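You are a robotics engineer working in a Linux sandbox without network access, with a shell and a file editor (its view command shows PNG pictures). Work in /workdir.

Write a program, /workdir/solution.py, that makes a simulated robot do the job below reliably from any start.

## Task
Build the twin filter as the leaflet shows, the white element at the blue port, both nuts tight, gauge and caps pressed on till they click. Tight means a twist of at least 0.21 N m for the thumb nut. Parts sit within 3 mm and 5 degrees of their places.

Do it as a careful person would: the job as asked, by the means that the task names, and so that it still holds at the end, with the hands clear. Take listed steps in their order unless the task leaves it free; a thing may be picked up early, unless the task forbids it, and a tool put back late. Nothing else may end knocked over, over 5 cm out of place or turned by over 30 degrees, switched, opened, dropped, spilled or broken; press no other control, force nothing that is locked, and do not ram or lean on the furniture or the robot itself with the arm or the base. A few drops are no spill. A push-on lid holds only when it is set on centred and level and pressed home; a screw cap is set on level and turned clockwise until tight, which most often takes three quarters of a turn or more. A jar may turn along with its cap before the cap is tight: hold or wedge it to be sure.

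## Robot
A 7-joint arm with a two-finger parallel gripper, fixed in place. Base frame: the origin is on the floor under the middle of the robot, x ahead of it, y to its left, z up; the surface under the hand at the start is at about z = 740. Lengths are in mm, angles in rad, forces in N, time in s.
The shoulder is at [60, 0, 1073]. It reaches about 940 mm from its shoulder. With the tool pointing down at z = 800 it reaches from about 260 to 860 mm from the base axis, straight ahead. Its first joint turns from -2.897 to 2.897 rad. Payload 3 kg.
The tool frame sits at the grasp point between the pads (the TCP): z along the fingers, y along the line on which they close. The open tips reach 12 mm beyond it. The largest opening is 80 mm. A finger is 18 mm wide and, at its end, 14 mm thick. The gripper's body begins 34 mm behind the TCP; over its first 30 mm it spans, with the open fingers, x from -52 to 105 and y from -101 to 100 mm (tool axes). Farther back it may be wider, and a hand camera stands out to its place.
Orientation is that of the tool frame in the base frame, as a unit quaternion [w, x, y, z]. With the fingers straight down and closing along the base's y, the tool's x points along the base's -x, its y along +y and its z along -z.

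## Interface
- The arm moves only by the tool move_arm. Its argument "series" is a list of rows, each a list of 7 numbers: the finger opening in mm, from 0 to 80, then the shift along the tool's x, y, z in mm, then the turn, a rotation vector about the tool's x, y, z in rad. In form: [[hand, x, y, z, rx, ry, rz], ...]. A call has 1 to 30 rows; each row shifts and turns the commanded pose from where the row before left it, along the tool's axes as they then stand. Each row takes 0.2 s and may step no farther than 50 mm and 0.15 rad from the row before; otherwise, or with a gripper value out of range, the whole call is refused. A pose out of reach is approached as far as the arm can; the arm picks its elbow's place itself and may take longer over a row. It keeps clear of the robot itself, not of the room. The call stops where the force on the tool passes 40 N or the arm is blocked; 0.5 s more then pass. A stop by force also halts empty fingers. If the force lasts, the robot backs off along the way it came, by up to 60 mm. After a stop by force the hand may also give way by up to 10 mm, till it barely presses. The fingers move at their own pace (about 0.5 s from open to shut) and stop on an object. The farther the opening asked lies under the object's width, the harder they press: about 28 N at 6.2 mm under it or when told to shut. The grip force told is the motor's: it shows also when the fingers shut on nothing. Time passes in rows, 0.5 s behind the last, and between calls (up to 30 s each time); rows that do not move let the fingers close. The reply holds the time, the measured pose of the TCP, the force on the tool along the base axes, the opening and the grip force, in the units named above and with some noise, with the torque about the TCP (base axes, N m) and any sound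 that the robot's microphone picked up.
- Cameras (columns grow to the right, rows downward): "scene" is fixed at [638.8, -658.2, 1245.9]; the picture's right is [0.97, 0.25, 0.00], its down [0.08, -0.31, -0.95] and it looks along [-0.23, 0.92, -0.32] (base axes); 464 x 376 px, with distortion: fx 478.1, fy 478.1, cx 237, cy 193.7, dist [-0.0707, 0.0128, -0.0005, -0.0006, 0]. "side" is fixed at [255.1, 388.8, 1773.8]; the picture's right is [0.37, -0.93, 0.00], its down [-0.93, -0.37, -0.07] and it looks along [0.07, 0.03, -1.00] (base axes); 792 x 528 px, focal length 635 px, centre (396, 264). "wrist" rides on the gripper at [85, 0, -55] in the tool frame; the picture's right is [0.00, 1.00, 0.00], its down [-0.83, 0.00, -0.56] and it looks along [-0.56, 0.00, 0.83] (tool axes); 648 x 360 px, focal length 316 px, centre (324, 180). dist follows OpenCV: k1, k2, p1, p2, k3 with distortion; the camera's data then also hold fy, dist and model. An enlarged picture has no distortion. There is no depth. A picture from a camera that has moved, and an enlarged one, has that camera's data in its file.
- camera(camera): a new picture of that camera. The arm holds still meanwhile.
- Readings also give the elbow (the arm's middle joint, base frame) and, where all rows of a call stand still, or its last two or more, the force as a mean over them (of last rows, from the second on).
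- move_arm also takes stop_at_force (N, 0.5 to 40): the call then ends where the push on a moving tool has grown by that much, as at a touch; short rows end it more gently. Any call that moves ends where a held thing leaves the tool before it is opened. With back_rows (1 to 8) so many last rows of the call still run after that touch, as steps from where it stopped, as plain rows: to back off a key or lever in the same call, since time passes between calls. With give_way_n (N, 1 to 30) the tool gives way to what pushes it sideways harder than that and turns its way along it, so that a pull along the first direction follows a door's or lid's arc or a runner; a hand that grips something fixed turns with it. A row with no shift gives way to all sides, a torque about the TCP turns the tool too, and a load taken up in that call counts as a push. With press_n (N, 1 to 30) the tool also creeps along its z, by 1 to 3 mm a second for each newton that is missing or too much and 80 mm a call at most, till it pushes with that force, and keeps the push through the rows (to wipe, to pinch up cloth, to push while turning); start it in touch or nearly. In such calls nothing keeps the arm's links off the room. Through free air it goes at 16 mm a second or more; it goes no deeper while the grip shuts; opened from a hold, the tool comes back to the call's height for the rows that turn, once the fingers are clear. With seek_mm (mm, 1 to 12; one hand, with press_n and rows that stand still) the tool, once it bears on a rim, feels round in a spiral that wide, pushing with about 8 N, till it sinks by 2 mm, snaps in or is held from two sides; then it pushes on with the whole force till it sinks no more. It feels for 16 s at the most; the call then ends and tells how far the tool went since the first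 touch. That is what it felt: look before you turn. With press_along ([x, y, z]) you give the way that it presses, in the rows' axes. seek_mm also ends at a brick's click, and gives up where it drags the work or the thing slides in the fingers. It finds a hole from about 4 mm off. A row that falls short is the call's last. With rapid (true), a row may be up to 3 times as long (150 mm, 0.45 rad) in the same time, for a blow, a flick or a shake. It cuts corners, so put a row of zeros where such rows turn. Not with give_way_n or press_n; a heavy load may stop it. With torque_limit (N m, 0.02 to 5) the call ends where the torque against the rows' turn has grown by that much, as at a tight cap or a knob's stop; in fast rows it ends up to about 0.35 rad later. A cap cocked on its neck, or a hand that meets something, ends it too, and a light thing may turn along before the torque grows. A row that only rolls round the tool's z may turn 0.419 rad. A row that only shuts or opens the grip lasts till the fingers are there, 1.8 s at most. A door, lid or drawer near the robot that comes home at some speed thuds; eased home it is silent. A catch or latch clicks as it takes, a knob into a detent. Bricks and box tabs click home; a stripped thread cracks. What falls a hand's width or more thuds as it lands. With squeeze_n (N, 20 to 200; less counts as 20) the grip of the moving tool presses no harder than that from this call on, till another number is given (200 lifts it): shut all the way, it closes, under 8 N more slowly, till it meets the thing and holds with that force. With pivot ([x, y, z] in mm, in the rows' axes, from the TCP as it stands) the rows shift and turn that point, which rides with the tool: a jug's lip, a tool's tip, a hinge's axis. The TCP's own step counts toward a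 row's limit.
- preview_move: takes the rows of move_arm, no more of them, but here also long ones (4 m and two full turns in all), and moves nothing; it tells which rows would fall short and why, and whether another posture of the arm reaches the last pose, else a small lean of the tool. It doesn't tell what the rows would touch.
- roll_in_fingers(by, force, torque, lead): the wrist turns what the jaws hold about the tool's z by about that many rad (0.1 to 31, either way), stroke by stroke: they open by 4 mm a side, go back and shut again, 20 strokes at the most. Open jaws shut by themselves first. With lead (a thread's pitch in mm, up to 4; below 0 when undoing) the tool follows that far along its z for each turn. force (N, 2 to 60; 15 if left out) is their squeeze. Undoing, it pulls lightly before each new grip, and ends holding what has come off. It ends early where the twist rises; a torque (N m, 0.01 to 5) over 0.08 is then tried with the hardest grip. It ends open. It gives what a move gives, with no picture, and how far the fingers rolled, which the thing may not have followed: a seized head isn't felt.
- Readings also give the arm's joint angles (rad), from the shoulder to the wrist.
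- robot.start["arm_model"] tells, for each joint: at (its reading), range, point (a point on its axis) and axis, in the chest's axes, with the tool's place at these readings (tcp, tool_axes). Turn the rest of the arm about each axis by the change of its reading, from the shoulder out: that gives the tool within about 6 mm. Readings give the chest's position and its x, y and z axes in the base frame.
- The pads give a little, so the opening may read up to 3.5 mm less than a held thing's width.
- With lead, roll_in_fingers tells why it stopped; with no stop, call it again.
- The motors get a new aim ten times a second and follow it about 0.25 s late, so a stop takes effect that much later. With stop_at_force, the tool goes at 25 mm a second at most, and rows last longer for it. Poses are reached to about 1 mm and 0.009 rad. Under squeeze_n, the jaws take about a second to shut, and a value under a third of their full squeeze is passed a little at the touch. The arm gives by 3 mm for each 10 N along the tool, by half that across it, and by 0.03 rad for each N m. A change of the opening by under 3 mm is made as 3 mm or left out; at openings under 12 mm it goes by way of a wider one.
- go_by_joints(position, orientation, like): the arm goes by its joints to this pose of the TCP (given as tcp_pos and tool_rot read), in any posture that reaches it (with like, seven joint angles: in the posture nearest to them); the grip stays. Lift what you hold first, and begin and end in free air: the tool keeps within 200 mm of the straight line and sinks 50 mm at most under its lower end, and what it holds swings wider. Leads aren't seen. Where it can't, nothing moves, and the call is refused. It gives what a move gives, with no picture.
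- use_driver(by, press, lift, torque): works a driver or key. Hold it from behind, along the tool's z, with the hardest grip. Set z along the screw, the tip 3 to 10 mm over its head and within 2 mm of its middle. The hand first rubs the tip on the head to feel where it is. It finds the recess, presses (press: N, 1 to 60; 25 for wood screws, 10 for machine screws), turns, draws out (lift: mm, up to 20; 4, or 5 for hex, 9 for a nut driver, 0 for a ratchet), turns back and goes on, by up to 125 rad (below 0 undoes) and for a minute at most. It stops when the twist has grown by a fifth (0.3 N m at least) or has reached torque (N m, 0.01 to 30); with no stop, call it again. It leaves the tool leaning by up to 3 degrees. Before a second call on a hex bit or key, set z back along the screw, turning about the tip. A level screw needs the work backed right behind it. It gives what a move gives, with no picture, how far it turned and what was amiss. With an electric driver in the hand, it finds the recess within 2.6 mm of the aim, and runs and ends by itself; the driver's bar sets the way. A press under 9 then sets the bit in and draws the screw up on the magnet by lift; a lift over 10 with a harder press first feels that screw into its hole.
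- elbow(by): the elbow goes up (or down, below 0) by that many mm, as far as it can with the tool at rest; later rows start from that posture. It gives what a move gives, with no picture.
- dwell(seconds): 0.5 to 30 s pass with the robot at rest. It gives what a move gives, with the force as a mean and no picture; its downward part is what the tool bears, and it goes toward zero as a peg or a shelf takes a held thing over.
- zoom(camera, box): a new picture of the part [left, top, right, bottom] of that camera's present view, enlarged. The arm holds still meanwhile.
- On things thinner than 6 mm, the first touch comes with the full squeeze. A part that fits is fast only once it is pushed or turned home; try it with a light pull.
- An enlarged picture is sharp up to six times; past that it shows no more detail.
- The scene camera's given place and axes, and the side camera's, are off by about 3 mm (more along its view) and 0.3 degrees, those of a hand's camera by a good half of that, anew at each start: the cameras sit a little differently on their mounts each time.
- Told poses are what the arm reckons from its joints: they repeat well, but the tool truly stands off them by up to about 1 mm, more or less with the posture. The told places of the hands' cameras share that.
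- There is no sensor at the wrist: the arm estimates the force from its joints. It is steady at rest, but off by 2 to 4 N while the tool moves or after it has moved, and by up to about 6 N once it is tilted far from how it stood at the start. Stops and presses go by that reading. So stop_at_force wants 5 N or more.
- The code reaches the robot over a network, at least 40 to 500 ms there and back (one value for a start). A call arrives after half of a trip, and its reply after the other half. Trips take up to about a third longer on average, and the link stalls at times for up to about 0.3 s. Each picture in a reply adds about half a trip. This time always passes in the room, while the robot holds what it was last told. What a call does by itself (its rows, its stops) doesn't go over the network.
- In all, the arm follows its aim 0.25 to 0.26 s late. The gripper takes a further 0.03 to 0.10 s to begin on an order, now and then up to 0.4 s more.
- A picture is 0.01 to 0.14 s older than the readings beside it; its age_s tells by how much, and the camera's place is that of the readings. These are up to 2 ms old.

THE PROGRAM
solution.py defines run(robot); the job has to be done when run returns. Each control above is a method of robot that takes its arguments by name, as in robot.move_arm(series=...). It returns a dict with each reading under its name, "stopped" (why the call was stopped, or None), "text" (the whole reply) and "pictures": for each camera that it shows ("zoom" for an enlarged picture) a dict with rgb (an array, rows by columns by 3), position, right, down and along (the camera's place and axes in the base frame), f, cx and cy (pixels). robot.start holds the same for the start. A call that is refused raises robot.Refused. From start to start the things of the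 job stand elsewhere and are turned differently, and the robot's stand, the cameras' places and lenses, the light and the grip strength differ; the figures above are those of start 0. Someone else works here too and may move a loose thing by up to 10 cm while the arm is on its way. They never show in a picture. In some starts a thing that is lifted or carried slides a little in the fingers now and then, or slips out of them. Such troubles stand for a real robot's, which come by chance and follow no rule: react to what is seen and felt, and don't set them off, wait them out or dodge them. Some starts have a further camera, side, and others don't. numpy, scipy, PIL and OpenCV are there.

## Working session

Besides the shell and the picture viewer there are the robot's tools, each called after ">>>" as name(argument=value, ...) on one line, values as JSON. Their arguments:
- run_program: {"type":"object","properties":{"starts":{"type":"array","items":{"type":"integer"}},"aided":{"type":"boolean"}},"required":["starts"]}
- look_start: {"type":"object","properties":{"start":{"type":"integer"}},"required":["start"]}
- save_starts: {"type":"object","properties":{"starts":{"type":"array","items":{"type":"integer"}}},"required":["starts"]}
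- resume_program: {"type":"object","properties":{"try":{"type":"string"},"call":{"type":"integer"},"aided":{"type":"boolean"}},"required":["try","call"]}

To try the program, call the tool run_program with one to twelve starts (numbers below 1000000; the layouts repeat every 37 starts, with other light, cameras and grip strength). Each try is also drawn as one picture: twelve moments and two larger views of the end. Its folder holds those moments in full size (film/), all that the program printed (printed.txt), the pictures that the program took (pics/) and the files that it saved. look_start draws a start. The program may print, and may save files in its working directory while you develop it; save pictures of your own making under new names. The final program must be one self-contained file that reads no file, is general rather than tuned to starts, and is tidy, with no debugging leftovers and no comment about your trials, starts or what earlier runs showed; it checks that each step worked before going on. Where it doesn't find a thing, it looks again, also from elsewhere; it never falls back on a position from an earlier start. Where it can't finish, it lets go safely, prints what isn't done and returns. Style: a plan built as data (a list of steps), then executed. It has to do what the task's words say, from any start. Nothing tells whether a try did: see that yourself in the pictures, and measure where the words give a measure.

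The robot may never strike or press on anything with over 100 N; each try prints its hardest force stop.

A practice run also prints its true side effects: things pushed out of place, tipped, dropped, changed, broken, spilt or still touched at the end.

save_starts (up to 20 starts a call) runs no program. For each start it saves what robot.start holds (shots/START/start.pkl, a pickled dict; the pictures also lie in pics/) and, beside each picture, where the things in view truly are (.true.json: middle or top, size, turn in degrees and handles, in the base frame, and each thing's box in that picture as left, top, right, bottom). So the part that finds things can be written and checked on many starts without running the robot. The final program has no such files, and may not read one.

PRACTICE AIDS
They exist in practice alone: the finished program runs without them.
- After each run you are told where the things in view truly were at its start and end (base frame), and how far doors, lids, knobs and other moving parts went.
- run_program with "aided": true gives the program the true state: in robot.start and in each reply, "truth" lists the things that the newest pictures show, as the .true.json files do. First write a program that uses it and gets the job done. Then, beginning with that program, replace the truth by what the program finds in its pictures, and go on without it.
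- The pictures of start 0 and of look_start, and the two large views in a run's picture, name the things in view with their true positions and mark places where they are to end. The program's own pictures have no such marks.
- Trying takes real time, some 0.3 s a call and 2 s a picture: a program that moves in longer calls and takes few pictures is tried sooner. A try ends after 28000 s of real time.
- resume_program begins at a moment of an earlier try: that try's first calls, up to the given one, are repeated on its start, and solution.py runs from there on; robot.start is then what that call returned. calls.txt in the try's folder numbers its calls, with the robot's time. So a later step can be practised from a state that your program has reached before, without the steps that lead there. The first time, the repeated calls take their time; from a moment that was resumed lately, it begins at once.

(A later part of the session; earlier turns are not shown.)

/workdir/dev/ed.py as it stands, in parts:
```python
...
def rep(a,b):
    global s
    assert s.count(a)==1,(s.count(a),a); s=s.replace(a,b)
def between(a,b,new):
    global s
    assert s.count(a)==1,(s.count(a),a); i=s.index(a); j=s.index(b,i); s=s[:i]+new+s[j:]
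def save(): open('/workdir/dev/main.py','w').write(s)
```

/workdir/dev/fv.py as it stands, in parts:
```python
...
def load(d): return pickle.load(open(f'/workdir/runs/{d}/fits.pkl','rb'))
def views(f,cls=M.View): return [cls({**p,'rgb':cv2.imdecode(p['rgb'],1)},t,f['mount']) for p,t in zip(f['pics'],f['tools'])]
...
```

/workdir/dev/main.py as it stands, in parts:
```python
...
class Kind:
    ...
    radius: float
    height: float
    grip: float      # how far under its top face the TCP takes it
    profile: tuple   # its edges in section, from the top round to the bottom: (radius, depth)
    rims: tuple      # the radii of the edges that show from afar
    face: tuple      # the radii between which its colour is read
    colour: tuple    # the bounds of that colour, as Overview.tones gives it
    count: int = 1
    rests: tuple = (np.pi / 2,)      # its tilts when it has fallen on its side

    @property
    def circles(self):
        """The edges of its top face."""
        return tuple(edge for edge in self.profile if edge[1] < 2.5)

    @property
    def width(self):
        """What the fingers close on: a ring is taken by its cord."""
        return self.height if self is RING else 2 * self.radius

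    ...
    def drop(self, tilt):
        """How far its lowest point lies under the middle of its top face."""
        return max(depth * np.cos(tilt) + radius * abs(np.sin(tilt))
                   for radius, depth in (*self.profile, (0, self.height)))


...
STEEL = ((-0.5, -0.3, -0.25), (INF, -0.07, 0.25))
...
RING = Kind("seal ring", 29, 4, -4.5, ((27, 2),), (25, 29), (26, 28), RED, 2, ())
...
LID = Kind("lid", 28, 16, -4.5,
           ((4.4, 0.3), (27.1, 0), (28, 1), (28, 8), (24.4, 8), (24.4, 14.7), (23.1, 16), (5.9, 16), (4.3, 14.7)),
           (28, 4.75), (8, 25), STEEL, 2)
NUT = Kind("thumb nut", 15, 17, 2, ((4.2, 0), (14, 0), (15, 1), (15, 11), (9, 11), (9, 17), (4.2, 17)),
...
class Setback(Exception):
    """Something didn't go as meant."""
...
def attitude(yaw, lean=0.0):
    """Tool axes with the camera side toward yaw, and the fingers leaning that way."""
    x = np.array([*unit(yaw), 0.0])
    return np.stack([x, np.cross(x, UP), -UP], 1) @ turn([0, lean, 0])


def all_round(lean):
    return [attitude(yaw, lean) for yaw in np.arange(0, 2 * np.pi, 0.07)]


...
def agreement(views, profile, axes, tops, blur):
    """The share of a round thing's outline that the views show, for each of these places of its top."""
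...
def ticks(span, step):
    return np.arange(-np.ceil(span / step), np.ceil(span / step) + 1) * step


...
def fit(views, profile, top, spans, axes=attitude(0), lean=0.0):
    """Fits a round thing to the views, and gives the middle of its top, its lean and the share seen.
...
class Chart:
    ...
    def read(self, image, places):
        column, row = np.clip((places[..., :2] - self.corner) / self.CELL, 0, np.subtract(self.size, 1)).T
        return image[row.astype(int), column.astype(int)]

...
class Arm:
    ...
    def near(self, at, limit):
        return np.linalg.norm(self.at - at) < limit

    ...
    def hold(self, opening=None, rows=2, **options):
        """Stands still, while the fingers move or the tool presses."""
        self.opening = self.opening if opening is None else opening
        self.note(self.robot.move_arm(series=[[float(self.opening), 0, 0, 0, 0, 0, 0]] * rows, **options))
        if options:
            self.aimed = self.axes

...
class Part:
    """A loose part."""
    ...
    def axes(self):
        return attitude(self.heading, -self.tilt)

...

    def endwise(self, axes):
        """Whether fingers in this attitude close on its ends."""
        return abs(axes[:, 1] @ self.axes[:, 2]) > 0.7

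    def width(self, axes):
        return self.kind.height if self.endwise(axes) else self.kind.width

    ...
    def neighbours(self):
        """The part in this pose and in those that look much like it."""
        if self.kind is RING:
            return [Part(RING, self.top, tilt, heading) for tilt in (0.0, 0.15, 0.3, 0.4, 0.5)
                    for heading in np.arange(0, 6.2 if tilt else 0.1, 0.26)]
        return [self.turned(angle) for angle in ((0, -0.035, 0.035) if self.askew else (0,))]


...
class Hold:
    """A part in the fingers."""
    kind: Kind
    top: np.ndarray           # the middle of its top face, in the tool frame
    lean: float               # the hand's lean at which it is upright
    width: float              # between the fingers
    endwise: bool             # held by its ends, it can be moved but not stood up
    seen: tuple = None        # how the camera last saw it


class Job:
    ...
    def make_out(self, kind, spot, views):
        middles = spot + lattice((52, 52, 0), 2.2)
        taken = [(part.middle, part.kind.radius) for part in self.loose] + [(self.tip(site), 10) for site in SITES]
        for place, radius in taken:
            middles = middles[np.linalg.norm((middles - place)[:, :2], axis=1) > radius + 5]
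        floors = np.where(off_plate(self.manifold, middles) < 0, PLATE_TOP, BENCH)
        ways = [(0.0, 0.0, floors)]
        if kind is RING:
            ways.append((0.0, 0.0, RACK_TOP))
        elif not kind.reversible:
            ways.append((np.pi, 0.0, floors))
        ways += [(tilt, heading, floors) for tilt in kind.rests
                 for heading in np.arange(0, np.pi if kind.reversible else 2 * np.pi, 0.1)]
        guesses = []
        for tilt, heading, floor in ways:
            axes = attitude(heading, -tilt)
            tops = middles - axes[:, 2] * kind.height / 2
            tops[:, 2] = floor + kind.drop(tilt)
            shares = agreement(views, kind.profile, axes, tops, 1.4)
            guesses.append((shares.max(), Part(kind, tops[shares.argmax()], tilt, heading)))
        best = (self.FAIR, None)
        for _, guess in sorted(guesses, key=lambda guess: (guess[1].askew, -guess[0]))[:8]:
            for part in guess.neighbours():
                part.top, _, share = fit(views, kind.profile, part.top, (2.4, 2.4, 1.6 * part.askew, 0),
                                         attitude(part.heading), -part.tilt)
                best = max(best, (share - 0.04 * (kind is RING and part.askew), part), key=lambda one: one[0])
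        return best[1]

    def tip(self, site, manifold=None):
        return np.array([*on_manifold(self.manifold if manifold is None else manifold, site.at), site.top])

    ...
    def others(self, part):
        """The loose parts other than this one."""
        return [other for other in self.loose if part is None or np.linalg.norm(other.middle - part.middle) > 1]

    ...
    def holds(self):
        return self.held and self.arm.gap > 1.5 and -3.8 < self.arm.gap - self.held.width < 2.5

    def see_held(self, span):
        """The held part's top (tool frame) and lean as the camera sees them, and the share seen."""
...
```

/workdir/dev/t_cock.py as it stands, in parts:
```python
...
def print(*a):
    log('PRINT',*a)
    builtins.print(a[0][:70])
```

```bash
cd /workdir/dev; sed -n 900,1340p main.py
```

```text
        return np.array(posts + self.bumps)

    def gaps(self, at, axes, hand, posts):
        """What the hand has to spare in a pose: to each post, the plate and the scenery, and in its reach."""
        points = np.vstack([at + hand @ axes.T, self.arm.wrist(at, axes) + KNUCKLE])
        aside = np.c_[np.linalg.norm(points[:, None, :2] - posts[:, :2], axis=2) - posts[:, 2],
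                      off_plate(self.manifold, points)]
        above = points[:, None, 2] - [*posts[:, 3], PLATE_TOP]
        gaps = np.where((aside > 0) & (above > 0), np.hypot(aside, above), np.maximum(aside, above))
        heights = self.chart.read(self.chart.heights, points)
        over = (points[:, 2] - heights) * np.where(heights > BENCH, 0.5, 4.0)
        return [*gaps.min(0), over.min(), self.arm.reach_to_spare(at, axes)]

    def best_attitude(self, poses_for, opening, attitudes, posts):
        """The attitude with most room in all the poses that poses_for gives for it, and that room."""
        arm, hand = self.arm, hand_points(opening)
        now = arm.polar(arm.at, arm.axes)[3]
        options = []
        for axes in attitudes:
            poses = poses_for(axes)
            twists = [arm.polar(*pose)[3] for pose in poses]
            if arm.TWISTS[0] < min(twists) and max(twists) < arm.TWISTS[1]:
                gaps = np.min([self.gaps(*pose, hand, posts) for pose in poses], 0)
                over_scenery = (self.chart.read(self.chart.heights, poses[0][0] + hand @ axes.T) > BENCH).mean()
                cost = (np.maximum(12 - gaps, 0) ** 2).sum() + 30 * over_scenery + abs(twists[0] - now)
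                options.append((cost + 3 * self.setbacks * self.random.random(), gaps.min(), axes))
        _, room, axes = min(options, key=lambda option: option[0], default=(INF, -INF, attitudes[0]))
        return axes, room

    # -------------------------------------------------------------- taking a part

    @staticmethod
    def grasp_place(part, axes):
        kind = part.kind
        if not part.fallen:
            return part.top - axes @ [0, 26.8 * (kind is RING), -kind.grip]
        at = part.top + part.axes[:, 2] * min(10, kind.height / 3)
        if part.endwise(axes):
            at = part.middle + (kind.radius - 4) * UP
        return np.array([*at[:2], max(at[2], part.top[2] - kind.drop(part.tilt) + 16.5)])

    def ways_to_take(self, part):
        """Lists of attitudes, the preferred first; a fallen part is best taken so that it can be stood up."""
        if not part.tilt:
            ways = [all_round(lean) for lean in (0.0, 0.35, 0.55, 0.75)]
            if part.kind is RING and RACK_TOP < part.top[2] < PLATE_TOP:
                rails = self.chart.rails(part.top)
                ways.insert(0, [attitude(rails + side) for side in (np.pi / 2, -np.pi / 2)])
            return ways
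        if not part.askew:
            return [all_round(lean) for lean in (-0.5, -0.3, 0.0, 0.4, 0.75)]
        if not part.fallen:
            return [[attitude(part.heading, -part.tilt), attitude(part.heading + np.pi, part.tilt)]]
        ways = [[attitude(part.heading, ahead), attitude(part.heading + np.pi, back)]
                for ahead, back in ((-0.5, 0.8), (-0.3, 0.5), (0.0, 0.0), (0.3, -0.5))]
        return ways + [[attitude(part.heading + side, lean) for side in (np.pi / 2, -np.pi / 2)]
                       for lean in (0.0, 0.45, -0.45)]

    def plan_grasp(self, part, site=None):
        """The attitude in which to take a part, and its merit."""
        def poses_for(axes):
            at = self.grasp_place(part, axes) + 6 * UP * (part.kind is RING)      # the tips feel for a ring's floor
            last = (at + 125 * UP, axes) if part.tilt else self.look_pose(part.top, part.kind.radius, axes, LOOK)
            return (at, axes), (np.array([*at[:2], max(at[2], 860)]), axes), last
        plans = []
        for rank, attitudes in enumerate([all_round(0.0)] if site else self.ways_to_take(part)):
            axes, room = self.best_attitude(poses_for, part.width(attitudes[0]) + 12, attitudes, self.posts(part, site))
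            plans.append((axes, min(room, 14) - 8 * rank if room > 1 else room - 100))
            if room > 3:
                break
        return max(plans, key=lambda plan: plan[1])

    def close_in(self, part, axes):
        """Comes down over an upright part, measuring its place on the way."""
        arm, kind = self.arm, part.kind
        arm.travel(*self.look_pose(part.top, kind.radius, axes, LOOK))
        top = self.find(kind.circles, part.top, 8, self.PLAIN)
        if top is None:
            self.loose = self.others(part)
            raise Setback(f"the {kind.name} isn't where it was")
        part.top = top
        at = self.grasp_place(part, axes)
        arm.go((np.array([*at[:2], LOOK]), axes), (np.array([*at[:2], top[2] + 26]), axes), stride=35)
        again = self.find(kind.circles, top, 4, self.PLAIN)
        if again is None or np.linalg.norm(again - top) > 3:
            raise Setback(f"the {kind.name} has moved")

    def grasp(self, part, axes):
        arm, kind = self.arm, part.kind
        arm.unwind()
        arm.opening = min(80, part.width(axes) + 12)
        if part.tilt:
            arm.travel(self.grasp_place(part, axes) + 70 * UP, axes)
        else:
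            self.close_in(part, axes)
        at = self.grasp_place(part, axes)
        if kind is RING:
            arm.go((at + 9 * UP, axes), stride=15)
            arm.move((at, axes), stride=1.5, stop_at_force=5)
        else:
            arm.move((at + 10 * UP, axes), (at, axes), stride=12, stop_at_force=12)
        if not arm.near(at, 9 if part.fallen or kind is RING else 5):
            tips = [arm.at + arm.axes @ [0, side * (arm.opening / 2 + 7), 12] for side in (-1, 1)]
            self.bumps += [(*tip[:2], 8, tip[2]) for tip in tips]
            raise Setback(f"the fingers met something over the {kind.name}")
        arm.hold(0)
        self.loose = self.others(part)
        top, (yaw, lean) = (part.top - arm.at) @ arm.axes, yaw_and_lean(arm.axes)
        top[1] = 26.8 * (kind is RING)
        forward = not part.askew or np.cos(yaw - part.heading) > 0
        self.held = Hold(kind, top, lean + (part.tilt if forward else -part.tilt), part.width(axes), part.endwise(axes))
        if not self.holds():
            raise Setback(f"the fingers didn't close on the {kind.name}")
        if not part.fallen:
            self.held.seen = self.see_held(3)

    def holds(self):
        return self.held and self.arm.gap > 1.5 and -3.8 < self.arm.gap - self.held.width < 2.5

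    def see_held(self, span):
        """The held part's top (tool frame) and lean as the camera sees them, and the share seen."""
        arm, held = self.arm, self.held
        axes, top = arm.axes @ turn([0, -held.lean, 0]), arm.at + arm.axes @ held.top
        view = arm.zoom(top + axes[:, 2] * held.kind.height / 3, held.kind.radius + held.kind.height / 4 + 10)
        spans = (span, 2.4, span, span) if held.kind is RING else (0, 0.8, span, span)
        top, tilt, share = fit([view], held.kind.profile, top, spans, axes)
        return (top - arm.at) @ arm.axes, held.lean - tilt, share

    def check_held(self):
        """Makes sure that the part is still held, and allows for any slide in the fingers."""
        held = self.held
        if not self.holds():
            raise Setback(f"the {held.kind.name} slipped out")
        if held.seen:
            top, lean, share = self.see_held(8)
            slide, tilt = top - held.seen[0], lean - held.seen[1]
            if share > 0.6 * held.seen[2] and (np.linalg.norm(slide) > 2 or abs(tilt) > 0.08):
                held.top, held.lean, held.seen = held.top + slide, held.lean + tilt, (top, lean, share)

    def let_go(self):
        self.arm.hold(self.held.width + 9)
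        self.held = None

    def depths(self, lean):
        """How far the held part and the hand reach under the TCP at a lean of the hand."""
        held, axes = self.held, attitude(0, lean)
        drop = held.kind.radius if held.endwise else held.kind.drop(held.lean - lean)
        return drop - (axes @ held.top)[2], -(hand_points(held.width) @ axes[2]).min()

    def carry_height(self, lean):
        leans = np.linspace(0, [yaw_and_lean(self.arm.axes)[1], lean], 4).ravel()
        return CLEAR + max(max(self.depths(one)) for one in leans)

    def free_spots(self):
        """Free spots on the bench that the hand reaches well, the best first."""
        arm = self.arm
        spots = np.array([arm.pose(bearing, radius, BENCH, 0, 0)[0]
                          for bearing in np.arange(-2.0, 2.0, 0.04) for radius in range(440, 700, 20)])
        free = np.minimum(self.chart.read(self.chart.free, spots), 90)
        for post in self.posts():
            free = np.minimum(free, np.linalg.norm(spots[:, :2] - post[:2], axis=1) - post[2])
        merit = free - 0.05 * np.linalg.norm(spots - arm.at, axis=1) + 4 * self.setbacks * self.random.random(len(free))
        for _ in range(6):
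            spot = spots[merit.argmax()]
            merit[np.linalg.norm(spots - spot, axis=1) < 50] = -INF
            yield spot

    def set_aside(self):
        """Stands the held part on a free spot, as upright as the bench lets the hand turn."""
        arm, held, kind = self.arm, self.held, self.held.kind
        lean = next((one for one in np.linspace(0 if held.endwise else np.clip(held.lean, -0.8, 1.2), 0, 40)
                     if np.diff(self.depths(one))[0] < 2), 0.0)
        part_depth, hand_depth = self.depths(lean)
        plans = []
        for spot in self.free_spots():
            at = spot + max(part_depth, hand_depth + 2.5) * UP
            axes, room = self.best_attitude(lambda axes: [(at, axes), (at + 130 * UP, axes)], held.width + 9,
                                            all_round(lean), self.posts())
            plans.append((room, at, axes))
            if room > 6:
                break
        _, at, axes = max(plans, key=lambda plan: plan[0])
        arm.travel(at + 75 * UP, axes, self.carry_height(lean), CARRY_STRIDE)
        lowest = np.array([*at[:2], BENCH + max(part_depth - 4, hand_depth + 2.5)])
        if not arm.move((at + 12 * UP, axes), stride=8, stop_at_force=12) and not arm.near(at, 25):
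            raise Setback(f"something is in the way of the {kind.name}")
        arm.move((lowest, axes), stride=2, stop_at_force=6)
        top = arm.at + arm.axes @ held.top
        self.let_go()
        arm.rise(LOOK)
        if held.seen:
            self.loose.append(Part(kind, np.array([*top[:2], BENCH + kind.height])))
        elif not self.examine(kind, at):
            raise Setback(f"the {kind.name} didn't stay where it was put")

    def take(self, kind):
        """Takes a part with the hand upright; one that can't be had so is first stood up or brought nearer."""
        for _ in range(6):
            parts = [part for part in self.loose if part.kind is kind]
            parts = [part for part in parts if part.tilt] or parts
            parts += [part.turned(np.pi) for part in parts if part.fallen and kind.reversible]
            if not parts:
                raise Setback(f"no {kind.name} was found")
            part, axes, merit = max(((part, *self.plan_grasp(part)) for part in parts), key=lambda plan: plan[2])
            if merit < -106:
                break
            self.grasp(part, axes)
            if abs(self.held.lean) < 0.1 and not self.held.endwise:
                return
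            self.set_aside()
        raise Setback(f"the {kind.name} can't be taken where it is")

    # -------------------------------------------------------------- fitting a part

    def aim(self, step, lean, top):
        """Carries the held part over its site; gives the site's place as seen there and the hand's yaw."""
        arm, held, site = self.arm, self.held, step.site
        z = self.carry_height(lean)
        below = [(done.kind.circles, done.top) for done in self.done if done.site is site and done.kind is not RING]
        circles, height = below[-1] if below else site.foot
        mark = np.array([*self.tip(site)[:2], height])

        def poses_for(axes):
            at = np.array([*mark[:2], top]) - axes @ held.top
            return (at, axes), self.look_pose(mark, max(circles)[0], axes, z)
        axes, _ = self.best_attitude(poses_for, held.width + 9, all_round(lean), self.posts(None, site))
        arm.travel(*poses_for(axes)[1], z, CARRY_STRIDE)
        self.at_site = True
        self.check_held()
        seen = self.find(circles, mark, 6, self.FAINT)
        if seen is None:
            raise Setback(f"the {site.name} isn't where it was")
        tip = self.find(site.tip, np.array([*seen[:2], site.top]), 2, self.PLAIN) if below else None
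        tip = seen if tip is None else tip
        self.manifold[:2] += (tip - mark)[:2] / 2
        return (seen if step.kind in (WHITE_ELEMENT, BLACK_ELEMENT) else tip)[:2], yaw_and_lean(axes)[0]

    def bring(self, step):
        """Takes the step's part and holds it just over its site, or takes hold of it there."""
        arm = self.arm
        top = self.on_site(step) if self.at_site else None
        if top is not None:
            part = Part(step.kind, top)
            self.grasp(part, self.plan_grasp(part, step.site)[0])
            return
        self.take(step.kind)
        place, yaw = self.aim(step, self.held.lean, step.top)
        axes = attitude(yaw, self.held.lean)
        at = np.array([*place, step.site.top + step.kind.height + 7]) - axes @ self.held.top
        arm.go((np.array([*at[:2], arm.at[2]]), axes), (at, axes), stride=25)

    def sink(self, step, top, slack):
        """Lowers the held part till its top is at this height, feeling for the way if need be."""
        arm, held = self.arm, self.held

        def short():
            return (arm.at + arm.axes @ held.top)[2] - top
        for rest, stride in ((8, 8), (-3, 2)):
            if short() > rest and not arm.move((arm.at - (short() - rest) * UP, arm.aimed),
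                                               stride=stride, stop_at_force=9):
                break
        for force, allowed in ((12, slack), (18, slack + 1), (24, slack + 2)):
            if not self.holds():
                raise Setback(f"the {held.kind.name} slipped out")
            if short() < allowed:
                return
            arm.press(force, 4, seek_mm=3)
        if short() > slack + 2:
            raise Setback(f"the {held.kind.name} doesn't go onto the {step.site.name}")

    def look_at_site(self, step):
        """Where the top of the step's part belongs, and two views of that place."""
        arm, radius = self.arm, step.kind.radius
        home = np.array([*self.tip(step.site)[:2], step.top])
        axes = attitude(yaw_and_lean(arm.axes)[0])
        arm.rise(LOOK + 20)
        views = []
        for at in (np.array([*home[:2], LOOK + 20]), self.look_pose(home, radius, axes, LOOK + 20)[0]):
            arm.travel(at, axes, LOOK + 20)
            views.append(arm.zoom(home + 4 * UP, radius + 12))
        return home, views

    def on_site(self, step):
        """The top of the step's part, if that is seen on its site."""
        home, views = self.look_at_site(step)
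        top, _, share = fit(views, step.kind.circles, home + 4 * UP, (3, 3, 9, 0))
        return top if share > self.FAINT and top[2] > step.top - 4 else None

    def check_home(self, step):
        top = self.on_site(step)
        if top is None or abs(top[2] - step.top) > (5.5 if step.kind is RING else 3.1):
            raise Setback(f"the {step.kind.name} isn't home")

    def high_side(self, step):
        """The direction in which a ring has caught on the edge of its boss, or None."""
        home, views = self.look_at_site(step)
        level = fit(views, RING.profile, home, (3, 3, 0, 0))[2]
        share, way = max((fit(views, RING.profile, home + [*(-1.8 * unit(way)), 5], (1, 1, 0, 0),
                              attitude(way), 0.18)[2], way) for way in np.arange(0, 6.2, 0.39))
        return way if share > max(self.PLAIN, level + 0.01) else None

    def dab(self, site, way):
        """Pushes down with one fingertip on a side of a boss."""
        arm, plans = self.arm, []
        arm.opening = 46
        spot = np.array([*(self.tip(site)[:2] + 31.5 * unit(way)), BOSS_TOP - 3])
        for fingertip in ([0, -30, 12], [0, 30, 12]):
            def poses_for(axes):
                return [(spot - axes @ fingertip + lift * UP, axes) for lift in (0, 15, 125)]
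            axes, room = self.best_attitude(poses_for, 46, [attitude(way), attitude(way + np.pi)], self.posts())
            plans.append((room, *poses_for(axes)))
        room, down, near, over = max(plans, key=lambda plan: plan[0])
        if room > 1:
            arm.travel(*over)
            if arm.move(near, stride=12, stop_at_force=12):
                arm.move(down, stride=2, stop_at_force=8)

    def hook(self, step):
        """Takes a ring down the stud aslant, hooks its low side round the boss and lets it swing home."""
        arm = self.arm
        self.take(RING)
        tilt = RING_LEAN - self.held.lean
        top = PLATE_TOP + 8.5 + 27 * np.sin(tilt)
        place, yaw = self.aim(step, RING_LEAN, top)
        axes = attitude(yaw, RING_LEAN)
        middle = self.held.top + [0, 0, 2]
        hooked = np.array([*(place - (BOSS_RADIUS + 2 - 27 * np.cos(tilt)) * unit(yaw)), top - 2]) - axes @ middle
        wide = hooked - [*(2 * unit(yaw)), 0]
        arm.go((np.array([*wide[:2], arm.at[2]]), axes), (wide + 95 * UP, axes), stride=25)
        if arm.move((wide + 85 * UP, axes), (wide + 6 * UP, axes), stride=8, stop_at_force=9):
            arm.move((wide, axes), (hooked, axes), stride=2, stop_at_force=9)
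        if not arm.near(hooked, 5):
            raise Setback("the ring doesn't go down the stud")
        self.let_go()

    def lay_on(self, step):
        if not self.at_site:
            self.hook(step)
        for _ in range(3):
            way = self.high_side(step)
            if way is None:
                break
            self.dab(step.site, way)

    def slide_on(self, step):
        self.bring(step)
        self.sink(step, step.top, 1.8)
        self.let_go()

    def screw_on(self, step):
        arm = self.arm
        self.bring(step)
        self.sink(step, step.top + 8, 1.8)
        for _ in range(6):
            arm.roll(31, NUT_PITCH, torque=NUT_TORQUE)
            tight = "rose to the torque" in str(arm.stopped)
            if tight:
                break
        self.let_go()
        if not tight:
            raise Setback("the thumb nut doesn't get tight")

    def press_on(self, step):
        arm = self.arm
        if not self.at_site:
            arm.sounds = ""
        self.bring(step)
        self.sink(step, step.top, 6)
        for force in (25, 30):
            arm.press(force, 8)
            clicked = any(word in arm.sounds for word in CLICKS)
            if clicked:
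                break
        self.let_go()
        if not clicked:
            raise Setback(f"the {step.kind.name} didn't click")

    # -------------------------------------------------------------- running the plan

    def free_hand(self):
        """Puts down what is still held, and lifts the hand clear."""
        arm = self.arm
        if self.holds():
            self.at_site = False
            self.set_aside()
        self.held = None
        arm.hold(min(80, arm.gap + 8))
        arm.rise(CRUISE)

    def perform(self, step):
        """Does a step and checks it; after a setback it takes stock and tries again."""
        self.at_site, self.bumps = False, []
        for setbacks in range(TRIES):
            self.setbacks = setbacks
            try:
                if setbacks:
                    self.free_hand()
                    self.at_site = self.at_site and self.on_site(step) is not None
                if not self.at_site and (setbacks or self.chart is None):
                    self.survey()
                getattr(self, step.action)(step)
                self.check_home(step)
                self.done.append(step)
                return True
            except (Setback, self.arm.robot.Refused) as setback:
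                print(f"Setback: {setback}.")
        return False

    def withdraw(self):
        for setbacks in range(TRIES):
            self.setbacks = setbacks
            with suppress(Setback, self.arm.robot.Refused):
                self.free_hand()
                return
        print("Not done: moving the hand clear.")


def run(robot):
    job = Job(robot)
    for step in PLAN:
        if not job.perform(step):
            break
    job.withdraw()
    for step in PLAN[len(job.done):]:
        print(f"Not done: the {step.kind.name} on the {step.site.name}.")
```

```bash
cd /workdir/dev; cat ed.py; echo ------; cat hooks.py; echo ------; cat t_drop.py; echo -----; cat t2.py; echo ----; cat fv.py; ls ../runs | tail -30
```

```text
s=open('/workdir/dev/main.py').read()
def rep(a,b):
    global s
    assert s.count(a)==1,(s.count(a),a); s=s.replace(a,b)
def between(a,b,new):
    global s
    assert s.count(a)==1,(s.count(a),a); i=s.index(a); j=s.index(b,i); s=s[:i]+new+s[j:]
def save(): open('/workdir/dev/main.py','w').write(s)
------


# ---- dev hooks
import builtins, pickle, traceback, functools, time as _time
np.set_printoptions(precision=2,suppress=True,linewidth=220)
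_log=open('log.txt','w'); _S=dict(q=None,truth=[],t=0,fits=[],job=None,n=0)
def log(*a): builtins.print(f"{_S['t']:6.1f}",*a,file=_log,flush=True)
def print(*a): log('PRINT',*a); builtins.print(*a)
_NAMES={'white element':'white filter element','black element':'black filter element','tube':'polished tube','lid':'tube lid','gauge':'pressure gauge','blue cap':'blue port cap','red cap':'red port cap'}
class _Robot:
    def __init__(s,r): s.r=r; s.start=r.start; s.Refused=r.Refused
    def __getattr__(s,k):
        f=getattr(s.r,k)
        def g(**kw):
            r=f(**kw); _S['t']=r.get('t',_S['t']); _S['n']+=1
            if r.get('truth'): _S['truth']=r['truth']
            if k not in('zoom','camera'):
                opt={a:b for a,b in kw.items() if a not in('series','press_along','position','orientation','like')}
                if k=='go_by_joints': opt=dict(q0=_S['q'],q=r['joint angles'])
                if opt or r['stopped'] or r.get('heard') or 'series' in kw and not np.any(np.array(kw['series'])[:,1:]):
                    ex={a:r[a] for a in('heard','fingers rolled','strokes') if a in r}
                    log('   #%d'%_S['n'],k[:4],opt or '',np.array(r['tcp_pos']),'F',r['wrist_force'],'gap',r['finger_gap'],(r['stopped'] or '')[:250 if k[0]=='r' else 50],ex or '')
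                _S['q']=r['joint angles']
                for a in r:
                    if a.startswith('out of reach'): log('   SHORT #%d'%_S['n'],r[a],r['joint angles'])
            return r
        return g
def _near(name,p):
    L=[t for t in _S['truth'] if t['name']==_NAMES.get(name,name)]
    if not L: return ''
    t=min(L,key=lambda t:np.linalg.norm(np.array(t['centre'])-p)); return f"truth d {np.array(t['centre'][:2])-p[:2]} z {t['foot_top_z']} tilt {t['tilt']}"
def _pics(views,ext='.jpg'): return dict(pics=[{**v.picture,'rgb':cv2.imencode(ext,v.picture['rgb'],[1,93] if ext=='.jpg' else [])[1]} for v in views],tools=[v.tool_axes for v in views],mount=_S['job'].arm.mount,t=_S['t'])
_fit=fit
def fit(views,circles,centre,spans,axes=attitude(0),lean=0.0):
    out=_fit(views,circles,centre,spans,axes,lean); fr=traceback.extract_stack()[-2].name
    if fr=='make_out': _S['ex']=views; _S['exs'].append((round(-lean,1),round(float(out[2]),2))); return out
    if fr in('<listcomp>','calibrate','<genexpr>'): return out
    log('   fit',fr,circles[0],'d',(out[0]-centre)@axes if fr=='see_held' else out[0]-centre,'tilt %.3f share %.2f'%out[1:])
    if KEEP: _S['fits'].append(dict(who=fr,circles=circles,centre=centre,spans=spans,axes=axes,out=out,**_pics(views)))
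    return out
def _wrap(name,after):
    f=getattr(Job,name)
    def g(s,*a,**k):
        _S['job']=s
        if name=='perform': log('STEP #%d'%_S['n'],a[0].kind.name,a[0].site.name,_S.get('q'))
        if name=='examine': _S['exs']=[]; _S['ex']=[]
        t0=_time.process_time(); r=f(s,*a,**k); after(s,r,_time.process_time()-t0,*a); return r
    setattr(Job,name,g)
def _examined(s,r,dt,kind,spot):
    best={}
    for t,v in _S['exs']: best[t]=max(best.get(t,0),v)
    log('  EXAMINE',kind.name,spot[:2].round(),best,'->',r and (r.middle.round(1),round(r.tilt,2),round(float(r.heading),2)),_near(kind.name,r.middle if r else np.array([*spot[:2],750])),'cpu %.0f'%dt)
    _S['fits'].append(dict(who='examine',kind=kind.name,spot=spot,manifold=s.manifold.copy(),truth=[t for t in _S['truth'] if t['name']==_NAMES.get(kind.name,kind.name)],**_pics(_S['ex']),
        **(dict(circles=kind.profile,axes=r.axes,out=(r.top,0,max(best.values()))) if r else {})))
def _held(s):
    top=s.arm.at+s.arm.axes@s.held.top; mid=top+(s.arm.axes@turn([0,-s.held.lean,0]))[:,2]*s.held.kind.height/2
    return s.held.top,'lean %.2f'%s.held.lean,'top z %.1f'%top[2],_near(s.held.kind.name,mid)
_wrap('perform',lambda s,r,dt,*a:None)
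_wrap('examine',_examined)
_wrap('survey',lambda s,r,dt,*a:(log('survey cpu %.1f'%dt,len(s.loose),[k.name for k in s.missing()]),KEEP and _S['fits'].append(dict(who='survey',**_pics(s.chart.views,'.png')))))
_wrap('calibrate',lambda s,r,dt,*a:log('cal',a[0],'->',s.manifold,s.arm.mount*[1,1,1,1e3,1e3,1e3],_near('filter manifold',np.array([*s.manifold[:2],800]))))
_wrap('best_attitude',lambda s,r,dt,*a:log('  att r/twist/lean',s.arm.polar(*a[0](r[0])[0])[[1,3,4]],'room %.1f'%r[1]))
_wrap('grasp',lambda s,r,dt,*a:log('  grasped',*_held(s)))
_wrap('check_held',lambda s,r,dt,*a:log('  held',*_held(s)))
_wrap('on_site',lambda s,r,dt,*a:log('  SITE',a[0].kind.name,r is not None and round(r[2]-a[0].top,1),_near(a[0].kind.name,np.array([*s.tip(a[0].site)[:2],a[0].top]))))
_run=run; KEEP=True
def run(robot):
    try: _run(_Robot(robot))
    except Exception: log(traceback.format_exc()); builtins.print('CRASH',traceback.format_exc()[-300:])
    finally: KEEP and pickle.dump(_S['fits'],open('fits.pkl','wb'))
_wrap('high_side',lambda s,r,dt,*a:log('  HIGH',r,_near('seal ring',s.tip(a[0].site))))
------
# test harness: lets each part fall once after its lift
_aim=Job.aim; _dropped=set(); _rng=None
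def _drop_aim(s,step,lean,top):
    global _rng
    if _rng is None: _rng=np.random.default_rng(int(s.manifold[0]*1000))
    if step not in _dropped and step.kind in DROP:
        _dropped.add(step); h=_rng.uniform(50,110); log('DROP',step.kind.name,round(h))
        way=_rng.normal(size=2)*6
        if _rng.random()<0.35:
            z=s.carry_height(0); u=_rng.uniform(0.1,0.9); p=s.arm.at*(1-u)+u*s.tip(step.site); p[2]=z; log('   MIDWAY',round(u,2),p); s.arm.travel(p,s.arm.axes,z,30)
        else: s.arm.go((s.arm.at+[*way,h],s.arm.axes),stride=30)
        s.arm.hold(min(80,step.kind.width+25)); s.arm.hold(0); raise Setback('T')
    return _aim(s,step,lean,top)
Job.aim=_drop_aim
def _run(robot):
    job=Job(robot)
    for step in PLAN:
        if step.kind in DROP and not job.perform(step): log('FAILED',step.kind.name); job.free_hand(); break
DROP=KINDS

def print(*a):
    log('PRINT',*a)
    if a[0]!='Setback: T.': builtins.print(a[0][:70])
-----
from fv import *
import types,time
K={k.name:k for k in M.KINDS}
_fit=M.fit; L=[]
def fit(v,p,top,sp,axes=M.attitude(0),lean=0.):
    o=_fit(v,p,top,sp,axes,lean); L.append((round(-lean,1),o[2])); return o
M.fit=fit; cv2.setNumThreads(1)
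for d in sys.argv[2:]:
    for i,f in enumerate(load(d)):
        if f['who']=='examine' and sys.argv[1] in f['kind'] and f['pics']:
            t=min(f['truth'],key=lambda t:np.linalg.norm(t['centre'][:2]-f['spot'][:2])) if f['truth'] else dict(centre=np.zeros(3),tilt=-1)
            there=np.linalg.norm(t['centre'][:2]-f['spot'][:2])<60
            if there and t['tilt']==0: continue
            job=types.SimpleNamespace(loose=[],manifold=f['manifold'],FAINT=0.0,FAIR=0.0); job.tip=lambda s:M.Job.tip(job,s); L.clear(); t0=time.time()
            p=M.Job.make_out(job,K[f['kind']],np.array([*f['spot'][:2],760]),views(f))
            b={}
            for a,v in L: b[a]=round(max(b.get(a,0),float(v)),2)
            print(d[-7:],i,f['kind'],b,((p.middle-t['centre']).round(1),round(np.degrees(p.tilt)),t['tilt']) if there else 'ABSENT',flush=True)
----
# view fits:  fv.py run_dir cols width idx...   (no idx: list)
import sys,pickle,cv2,numpy as np
sys.path.insert(0,'/workdir/dev')
import main as M
np.set_printoptions(precision=2,suppress=True,linewidth=200)
def load(d): return pickle.load(open(f'/workdir/runs/{d}/fits.pkl','rb'))
def views(f,cls=M.View): return [cls({**p,'rgb':cv2.imdecode(p['rgb'],1)},t,f['mount']) for p,t in zip(f['pics'],f['tools'])]
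def draw(f,v,out=None,label=''):
    im=v.picture['rgb'].copy()
    if 'circles' in f:
        c,tilt,share=out or f['out']; ax=f['axes']@M.turn([0,tilt,0])
        a=np.linspace(0,2*np.pi,40,endpoint=False)
        for r,d in f['circles']:
            P=c+np.c_[r*M.unit(a).T,np.full(40,d)]@ax.T
            for u in v.project(P): cv2.circle(im,(int(round(u[0])),int(round(u[1]))),2,(255,0,255),-1)
        label+=f" {f['who']} t{f['t']:.0f} {share:.2f}"
    cv2.putText(im,label,(4,26),0,0.9,(255,255,0),2)
    return im
def mosaic(ims,cols,w,out='/tmp/a.png'):
    ims=[cv2.resize(i,(w,int(i.shape[0]*w/i.shape[1])),interpolation=cv2.INTER_AREA) for i in ims]
    H=min(max(i.shape[0] for i in ims),w); S=np.zeros((H*((len(ims)+cols-1)//cols),w*cols,3),np.uint8)
    for k,i in enumerate(ims): i=i[:H]; S[k//cols*H:k//cols*H+i.shape[0],k%cols*w:k%cols*w+w]=i
    cv2.imwrite(out,S[...,::-1])
if __name__=='__main__':
    F=load(sys.argv[1])
    if len(sys.argv)==2:
        print(' | '.join(f"{i} {f['who'][:6]} {f.get('circles',[[0]])[0][0]} t{f.get('t',0):.0f}" for i,f in enumerate(F) if f['who'] not in('<listcomp>','calibrate')))
    else:
        ims=[]
        for i in map(int,sys.argv[4:]):
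            for v in views(F[i]): ims.append(draw(F[i],v,label=str(i)))
        mosaic(ims,int(sys.argv[2]),int(sys.argv[3]))
023_start19
023_start2
023_start3
024_start1
024_start19
024_start5
024_start8
025_start1
025_start12
025_start38
025_start5
026_start19
026_start38
026_start5
027_start39
027_start40
027_start42
027_start45
027_start48
027_start49
027_start50
027_start51
027_start53
027_start54
027_start55
027_start56
028_start76
028_start81
028_start84
028_start90
```

```bash
cd /workdir/dev; cp main.py main_v028.py; cat > /tmp/e.py <<'EOF'
import sys; sys.path.insert(0,'/workdir/dev')
from ed import *
rep('''           (28, 4.75), (8, 25), STEEL, 2)''','''           (28, 4.75), (8, 25), STEEL, 2, (0.25, 0.5, 0.8, np.pi / 2, 2.35, 2.65, 2.9))''')
rep('''    rests: tuple = (np.pi / 2,)      # its tilts when it has fallen on its side''',
    '''    rests: tuple = (np.pi / 2,)      # its tilts when it has fallen on its side or is propped up''')
rep('''    def endwise(self, axes):
        """Whether fingers in this attitude close on its ends."""
        return abs(axes[:, 1] @ self.axes[:, 2]) > 0.7
''','''    def skew(self, axes):
        """The angle between its axis and the pads of fingers in this attitude."""
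        return np.arcsin(min(1.0, abs(axes[:, 1] @ self.axes[:, 2])))

    def endwise(self, axes):
        """Whether fingers in this attitude close on its ends."""
        return self.skew(axes) > 1
''')
rep('''    endwise: bool             # held by its ends, it can be moved but not stood up
    seen: tuple = None        # how the camera last saw it
''','''    skew: float               # as Part.skew
    seen: tuple = None        # how the camera last saw it

    @property
    def awry(self):
        """Held so, it can be moved but not stood up."""
        return self.skew > 0.08
''')
rep('''                 for heading in np.arange(0, np.pi if kind.reversible else 2 * np.pi, 0.1)]''',
    '''                 for heading in np.arange(0, np.pi if kind.reversible else 2 * np.pi, 0.1 / np.sin(tilt))]''')
rep('''            for part in guess.neighbours():
                part.top, _, share = fit(views, kind.profile, part.top, (2.4, 2.4, 1.6 * part.askew, 0),
                                         attitude(part.heading), -part.tilt)
''','''            spans = (2.4, 2.4, 1.6 * guess.askew, 3.2 * (guess.askew and kind is LID))
            for part in guess.neighbours():
                part.top, lean, share = fit(views, kind.profile, part.top, spans, attitude(part.heading), -part.tilt)
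                part.tilt = -lean
''')
rep('''            return part.top - axes @ [0, 26.8 * (kind is RING), -kind.grip]
''','''            to_cord = np.cross(part.axes[:, 2], np.cross(part.axes[:, 2], axes[:, 1])) / np.cos(part.skew(axes))
            return part.top + 26.8 * (kind is RING) * to_cord + kind.grip * axes[:, 2]
''')
rep('''            return [[attitude(part.heading, -part.tilt), attitude(part.heading + np.pi, part.tilt)]]
''','''            ways = [[attitude(part.heading, -part.tilt), attitude(part.heading + np.pi, part.tilt)], all_round(0.0)]
            if part.kind is RING:       # its high side stands clear of what props it up
                ways.insert(0, [attitude(part.heading + np.pi / 2 + aside) for aside in ticks(0.6, 0.1)])
            return ways
''')
between('''        if not arm.near(at, 9 if part.fallen or kind is RING else 5):''','''    def holds(self):''','''        tips = [arm.at + arm.axes @ [0, side * (arm.opening / 2 + 7), 12] for side in (-1, 1)]
        bumps = [(*tip[:2], 8, tip[2] + 4) for tip in tips]
        if not arm.near(at, 9 if part.fallen or kind is RING else 5):
            self.bumps += bumps
            raise Setback(f"the fingers met something over the {kind.name}")
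        arm.hold(0)
        self.loose = self.others(part)
        top, axis = (part.top - arm.at) @ arm.axes, part.axes[:, 2] @ arm.axes
        top[1] = 26.8 * (kind is RING)
        self.held = Hold(kind, top, np.arctan2(-axis[0], axis[2]), part.width(axes), part.skew(axes))
        if not self.holds():
            self.bumps += bumps
            raise Setback(f"the fingers didn't close on the {kind.name}")
        if not part.fallen and not self.held.awry:
            self.held.seen = self.see_held(3)

''')
rep('''        drop = held.kind.radius if held.endwise else held.kind.drop(held.lean - lean)
''','''        drop = held.kind.drop(np.arccos(np.cos(held.skew) * np.cos(held.lean - lean)))
''')
rep('''np.linspace(0 if held.endwise else np.clip''','''np.linspace(0 if held.awry else np.clip''')
rep('''            if abs(self.held.lean) < 0.1 and not self.held.endwise:''','''            if abs(self.held.lean) < 0.1 and not self.held.awry:''')
save()
EOF
python /tmp/e.py; grep -n "endwise" main.py; awk 'length>120' main.py; nproc; (time python t2.py lid ../runs/028_start81 ../runs/021_start18) 2>&1 | tail -30
```

```text
664:    def endwise(self, axes):
669:        return self.kind.height if self.endwise(axes) else self.kind.width
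948:        if part.endwise(axes):
2
start81 128 lid {0.0: 0.21, 3.1: 0.18, 0.5: 0.36, 0.2: 0.31} (array([-0.2, -0.5, -0.8]), 27, 157)
start81 129 lid {0.0: 0.11, 3.1: 0.09, 1.6: 0.16} ABSENT
start81 131 lid {0.0: 0.09, 3.1: 0.08, 1.6: 0.14, 0.5: 0.15, 0.2: 0.13} ABSENT
start81 134 lid {0.0: 0.07, 3.1: 0.07, 1.6: 0.18, 0.8: 0.16} ABSENT
start81 135 lid {0.0: 0.21, 3.1: 0.19, 0.5: 0.34, 2.6: 0.38} (array([0. , 0.5, 0.2]), 157, 157)
start81 138 lid {0.0: 0.12, 3.1: 0.08, 1.6: 0.17, 0.5: 0.14} ABSENT
start81 139 lid {0.0: 0.09, 3.1: 0.08, 1.6: 0.14, 0.2: 0.15, 0.5: 0.16} ABSENT
start81 141 lid {0.0: 0.22, 3.1: 0.18, 0.5: 0.36, 2.9: 0.38} (array([ 0.8,  0.9, -1.5]), 159, 157)
start81 142 lid {0.0: 0.1, 3.1: 0.07, 1.6: 0.15, 0.2: 0.15, 0.5: 0.15} ABSENT
start81 143 lid {0.0: 0.1, 3.1: 0.09, 1.6: 0.16} ABSENT
start81 147 lid {0.0: 0.08, 3.1: 0.06, 1.6: 0.19, 2.4: 0.14, 0.8: 0.15} ABSENT
start81 148 lid {0.0: 0.22, 3.1: 0.17, 0.5: 0.33, 0.2: 0.31, 2.9: 0.35} (array([ 0.7,  0.9, -1.4]), 159, 157)
start81 149 lid {0.0: 0.22, 3.1: 0.18, 0.5: 0.33, 2.6: 0.47} (array([0.3, 0.2, 0.3]), 157, 157)
start81 150 lid {0.0: 0.04, 3.1: 0.04, 1.6: 0.16} ABSENT
start81 153 lid {0.0: 0.12, 3.1: 0.09, 1.6: 0.17, 0.5: 0.15, 0.2: 0.14} ABSENT
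start81 154 lid {3.1: 0.08, 0.0: 0.09, 1.6: 0.15, 0.5: 0.17} ABSENT
start81 156 lid {0.0: 0.09, 3.1: 0.06, 0.5: 0.13, 1.6: 0.19, 0.2: 0.13, 0.8: 0.17} ABSENT
start81 157 lid {0.0: 0.22, 3.1: 0.18, 0.5: 0.34, 0.2: 0.3} (array([-0.3, -0.8, -0.8]), 27, 157)
start81 158 lid {0.0: 0.22, 3.1: 0.19, 0.5: 0.34, 0.2: 0.29, 2.9: 0.36} (array([-0. ,  1. , -1.5]), 159, 157)
start81 159 lid {0.0: 0.1, 3.1: 0.09, 1.6: 0.14, 0.2: 0.16, 0.5: 0.16} ABSENT
start81 160 lid {0.0: 0.12, 3.1: 0.09, 1.6: 0.17} ABSENT
start18 125 lid {3.1: 0.52, 0.0: 0.34, 2.9: 0.36} (array([0.6, 0.6, 0. ]), 180, 180)

real	8m46.837s
user	17m0.304s
sys	0m21.218s
```

```bash
cd /workdir/dev; cat > /tmp/e.py <<'EOF'
import sys; sys.path.insert(0,'/workdir/dev')
from ed import *
between('''        guesses = []
        for tilt, heading, floor in ways:''','''            spans = (2.4, 2.4, 1.6 * guess.askew''','''        by_tilt = {}
        for tilt, heading, floor in ways:
            axes = attitude(heading, -tilt)
            tops = middles - axes[:, 2] * kind.height / 2
            tops[:, 2] = floor + kind.drop(tilt)
            shares = agreement(views, kind.profile, axes, tops, 1.4)
            by_tilt.setdefault(tilt, []).append((shares.max(), Part(kind, tops[shares.argmax()], tilt, heading)))
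        guesses = [guess for rivals in by_tilt.values()
                   for _, guess in sorted(rivals, key=lambda one: -one[0])[:max(2, 18 // len(by_tilt))]]
        best = (self.FAIR, None)
        for guess in guesses:
''')
save()
EOF
python /tmp/e.py; sed -n '/def make_out/,/return best/p' main.py
cat > t2b.py <<'EOF'
from fv import *
import types,time
K={k.name:k for k in M.KINDS}
_fit=M.fit; L=[]
def fit(v,p,top,sp,axes=M.attitude(0),lean=0.):
    o=_fit(v,p,top,sp,axes,lean); L.append((round(-lean,1),o[2])); return o
M.fit=fit; cv2.setNumThreads(1)
d=sys.argv[1]; F=load(d)
for i in map(int,sys.argv[2:]):
    f=F[i]
    t=min(f['truth'],key=lambda t:np.linalg.norm(t['centre'][:2]-f['spot'][:2])) if f['truth'] else dict(centre=np.zeros(3),tilt=-1)
    job=types.SimpleNamespace(loose=[],manifold=f['manifold'],FAINT=0.0,FAIR=0.0); job.tip=lambda s:M.Job.tip(job,s); L.clear(); t0=time.time()
    p=M.Job.make_out(job,K[f['kind']],np.array([*f['spot'][:2],760]),views(f))
    b={}
    for a,v in L: b[a]=round(max(b.get(a,0),float(v)),2)
    print(d[-7:],i,f['kind'],b,(p.middle-t['centre']).round(1),round(np.degrees(p.tilt)),t['tilt'],round(time.time()-t0),flush=True)
EOF
export OMP_NUM_THREADS=1 OPENBLAS_NUM_THREADS=1; python t2b.py 028_start81 128 141 148 & python t2b.py 028_start81 157 158 156; wait
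```

```text
    def make_out(self, kind, spot, views):
        middles = spot + lattice((52, 52, 0), 2.2)
        taken = [(part.middle, part.kind.radius) for part in self.loose] + [(self.tip(site), 10) for site in SITES]
        for place, radius in taken:
            middles = middles[np.linalg.norm((middles - place)[:, :2], axis=1) > radius + 5]
        floors = np.where(off_plate(self.manifold, middles) < 0, PLATE_TOP, BENCH)
        ways = [(0.0, 0.0, floors)]
        if kind is RING:
            ways.append((0.0, 0.0, RACK_TOP))
        elif not kind.reversible:
            ways.append((np.pi, 0.0, floors))
        ways += [(tilt, heading, floors) for tilt in kind.rests
                 for heading in np.arange(0, np.pi if kind.reversible else 2 * np.pi, 0.1 / np.sin(tilt))]
        by_tilt = {}
        for tilt, heading, floor in ways:
            axes = attitude(heading, -tilt)
            tops = middles - axes[:, 2] * kind.height / 2
            tops[:, 2] = floor + kind.drop(tilt)
            shares = agreement(views, kind.profile, axes, tops, 1.4)
            by_tilt.setdefault(tilt, []).append((shares.max(), Part(kind, tops[shares.argmax()], tilt, heading)))
        guesses = [guess for rivals in by_tilt.values()
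                   for _, guess in sorted(rivals, key=lambda one: -one[0])[:max(2, 18 // len(by_tilt))]]
        best = (self.FAIR, None)
        for guess in guesses:
            spans = (2.4, 2.4, 1.6 * guess.askew, 3.2 * (guess.askew and kind is LID))
            for part in guess.neighbours():
                part.top, lean, share = fit(views, kind.profile, part.top, spans, attitude(part.heading), -part.tilt)
                part.tilt = -lean
                best = max(best, (share - 0.04 * (kind is RING and part.askew), part), key=lambda one: one[0])
        return best[1]
start81 157 lid {0.0: 0.22, 3.1: 0.18, 0.2: 0.33, 0.5: 0.34, 0.8: 0.28, 1.6: 0.21, 2.4: 0.17, 2.6: 0.49, 2.9: 0.36} [0.  0.1 0.6] 157 157 28
start81 128 lid {0.0: 0.21, 3.1: 0.18, 0.2: 0.32, 0.5: 0.36, 0.8: 0.28, 1.6: 0.21, 2.4: 0.16, 2.6: 0.5, 2.9: 0.36} [0.2 0.3 0.4] 157 157 30
start81 158 lid {0.0: 0.22, 3.1: 0.19, 0.2: 0.32, 0.5: 0.34, 0.8: 0.27, 1.6: 0.23, 2.4: 0.16, 2.6: 0.48, 2.9: 0.39} [ 0.2  0.4 -0.2] 157 157 28
start81 141 lid {0.0: 0.22, 3.1: 0.18, 0.2: 0.34, 0.5: 0.35, 0.8: 0.29, 1.6: 0.24, 2.4: 0.17, 2.6: 0.41, 2.9: 0.38} [0.  0.5 0.2] 157 157 28
start81 156 lid {0.0: 0.09, 3.1: 0.06, 0.2: 0.13, 0.5: 0.13, 0.8: 0.17, 1.6: 0.19, 2.4: 0.16, 2.6: 0.1, 2.9: 0.08} [ 241.1 -120.8   13.1] 95 157 29
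start81 148 lid {0.0: 0.22, 3.1: 0.17, 0.2: 0.31, 0.5: 0.33, 0.8: 0.28, 1.6: 0.21, 2.4: 0.17, 2.6: 0.47, 2.9: 0.35} [0.  0.2 0.4] 157 157 30
```

```bash
cd /workdir/dev; cat main.py hooks.py t_drop.py > ../solution.py; echo "cv2.setNumThreads(1)" >> ../solution.py; python -c "import ast;ast.parse(open('/workdir/solution.py').read())"
```

```text
(no output)
```

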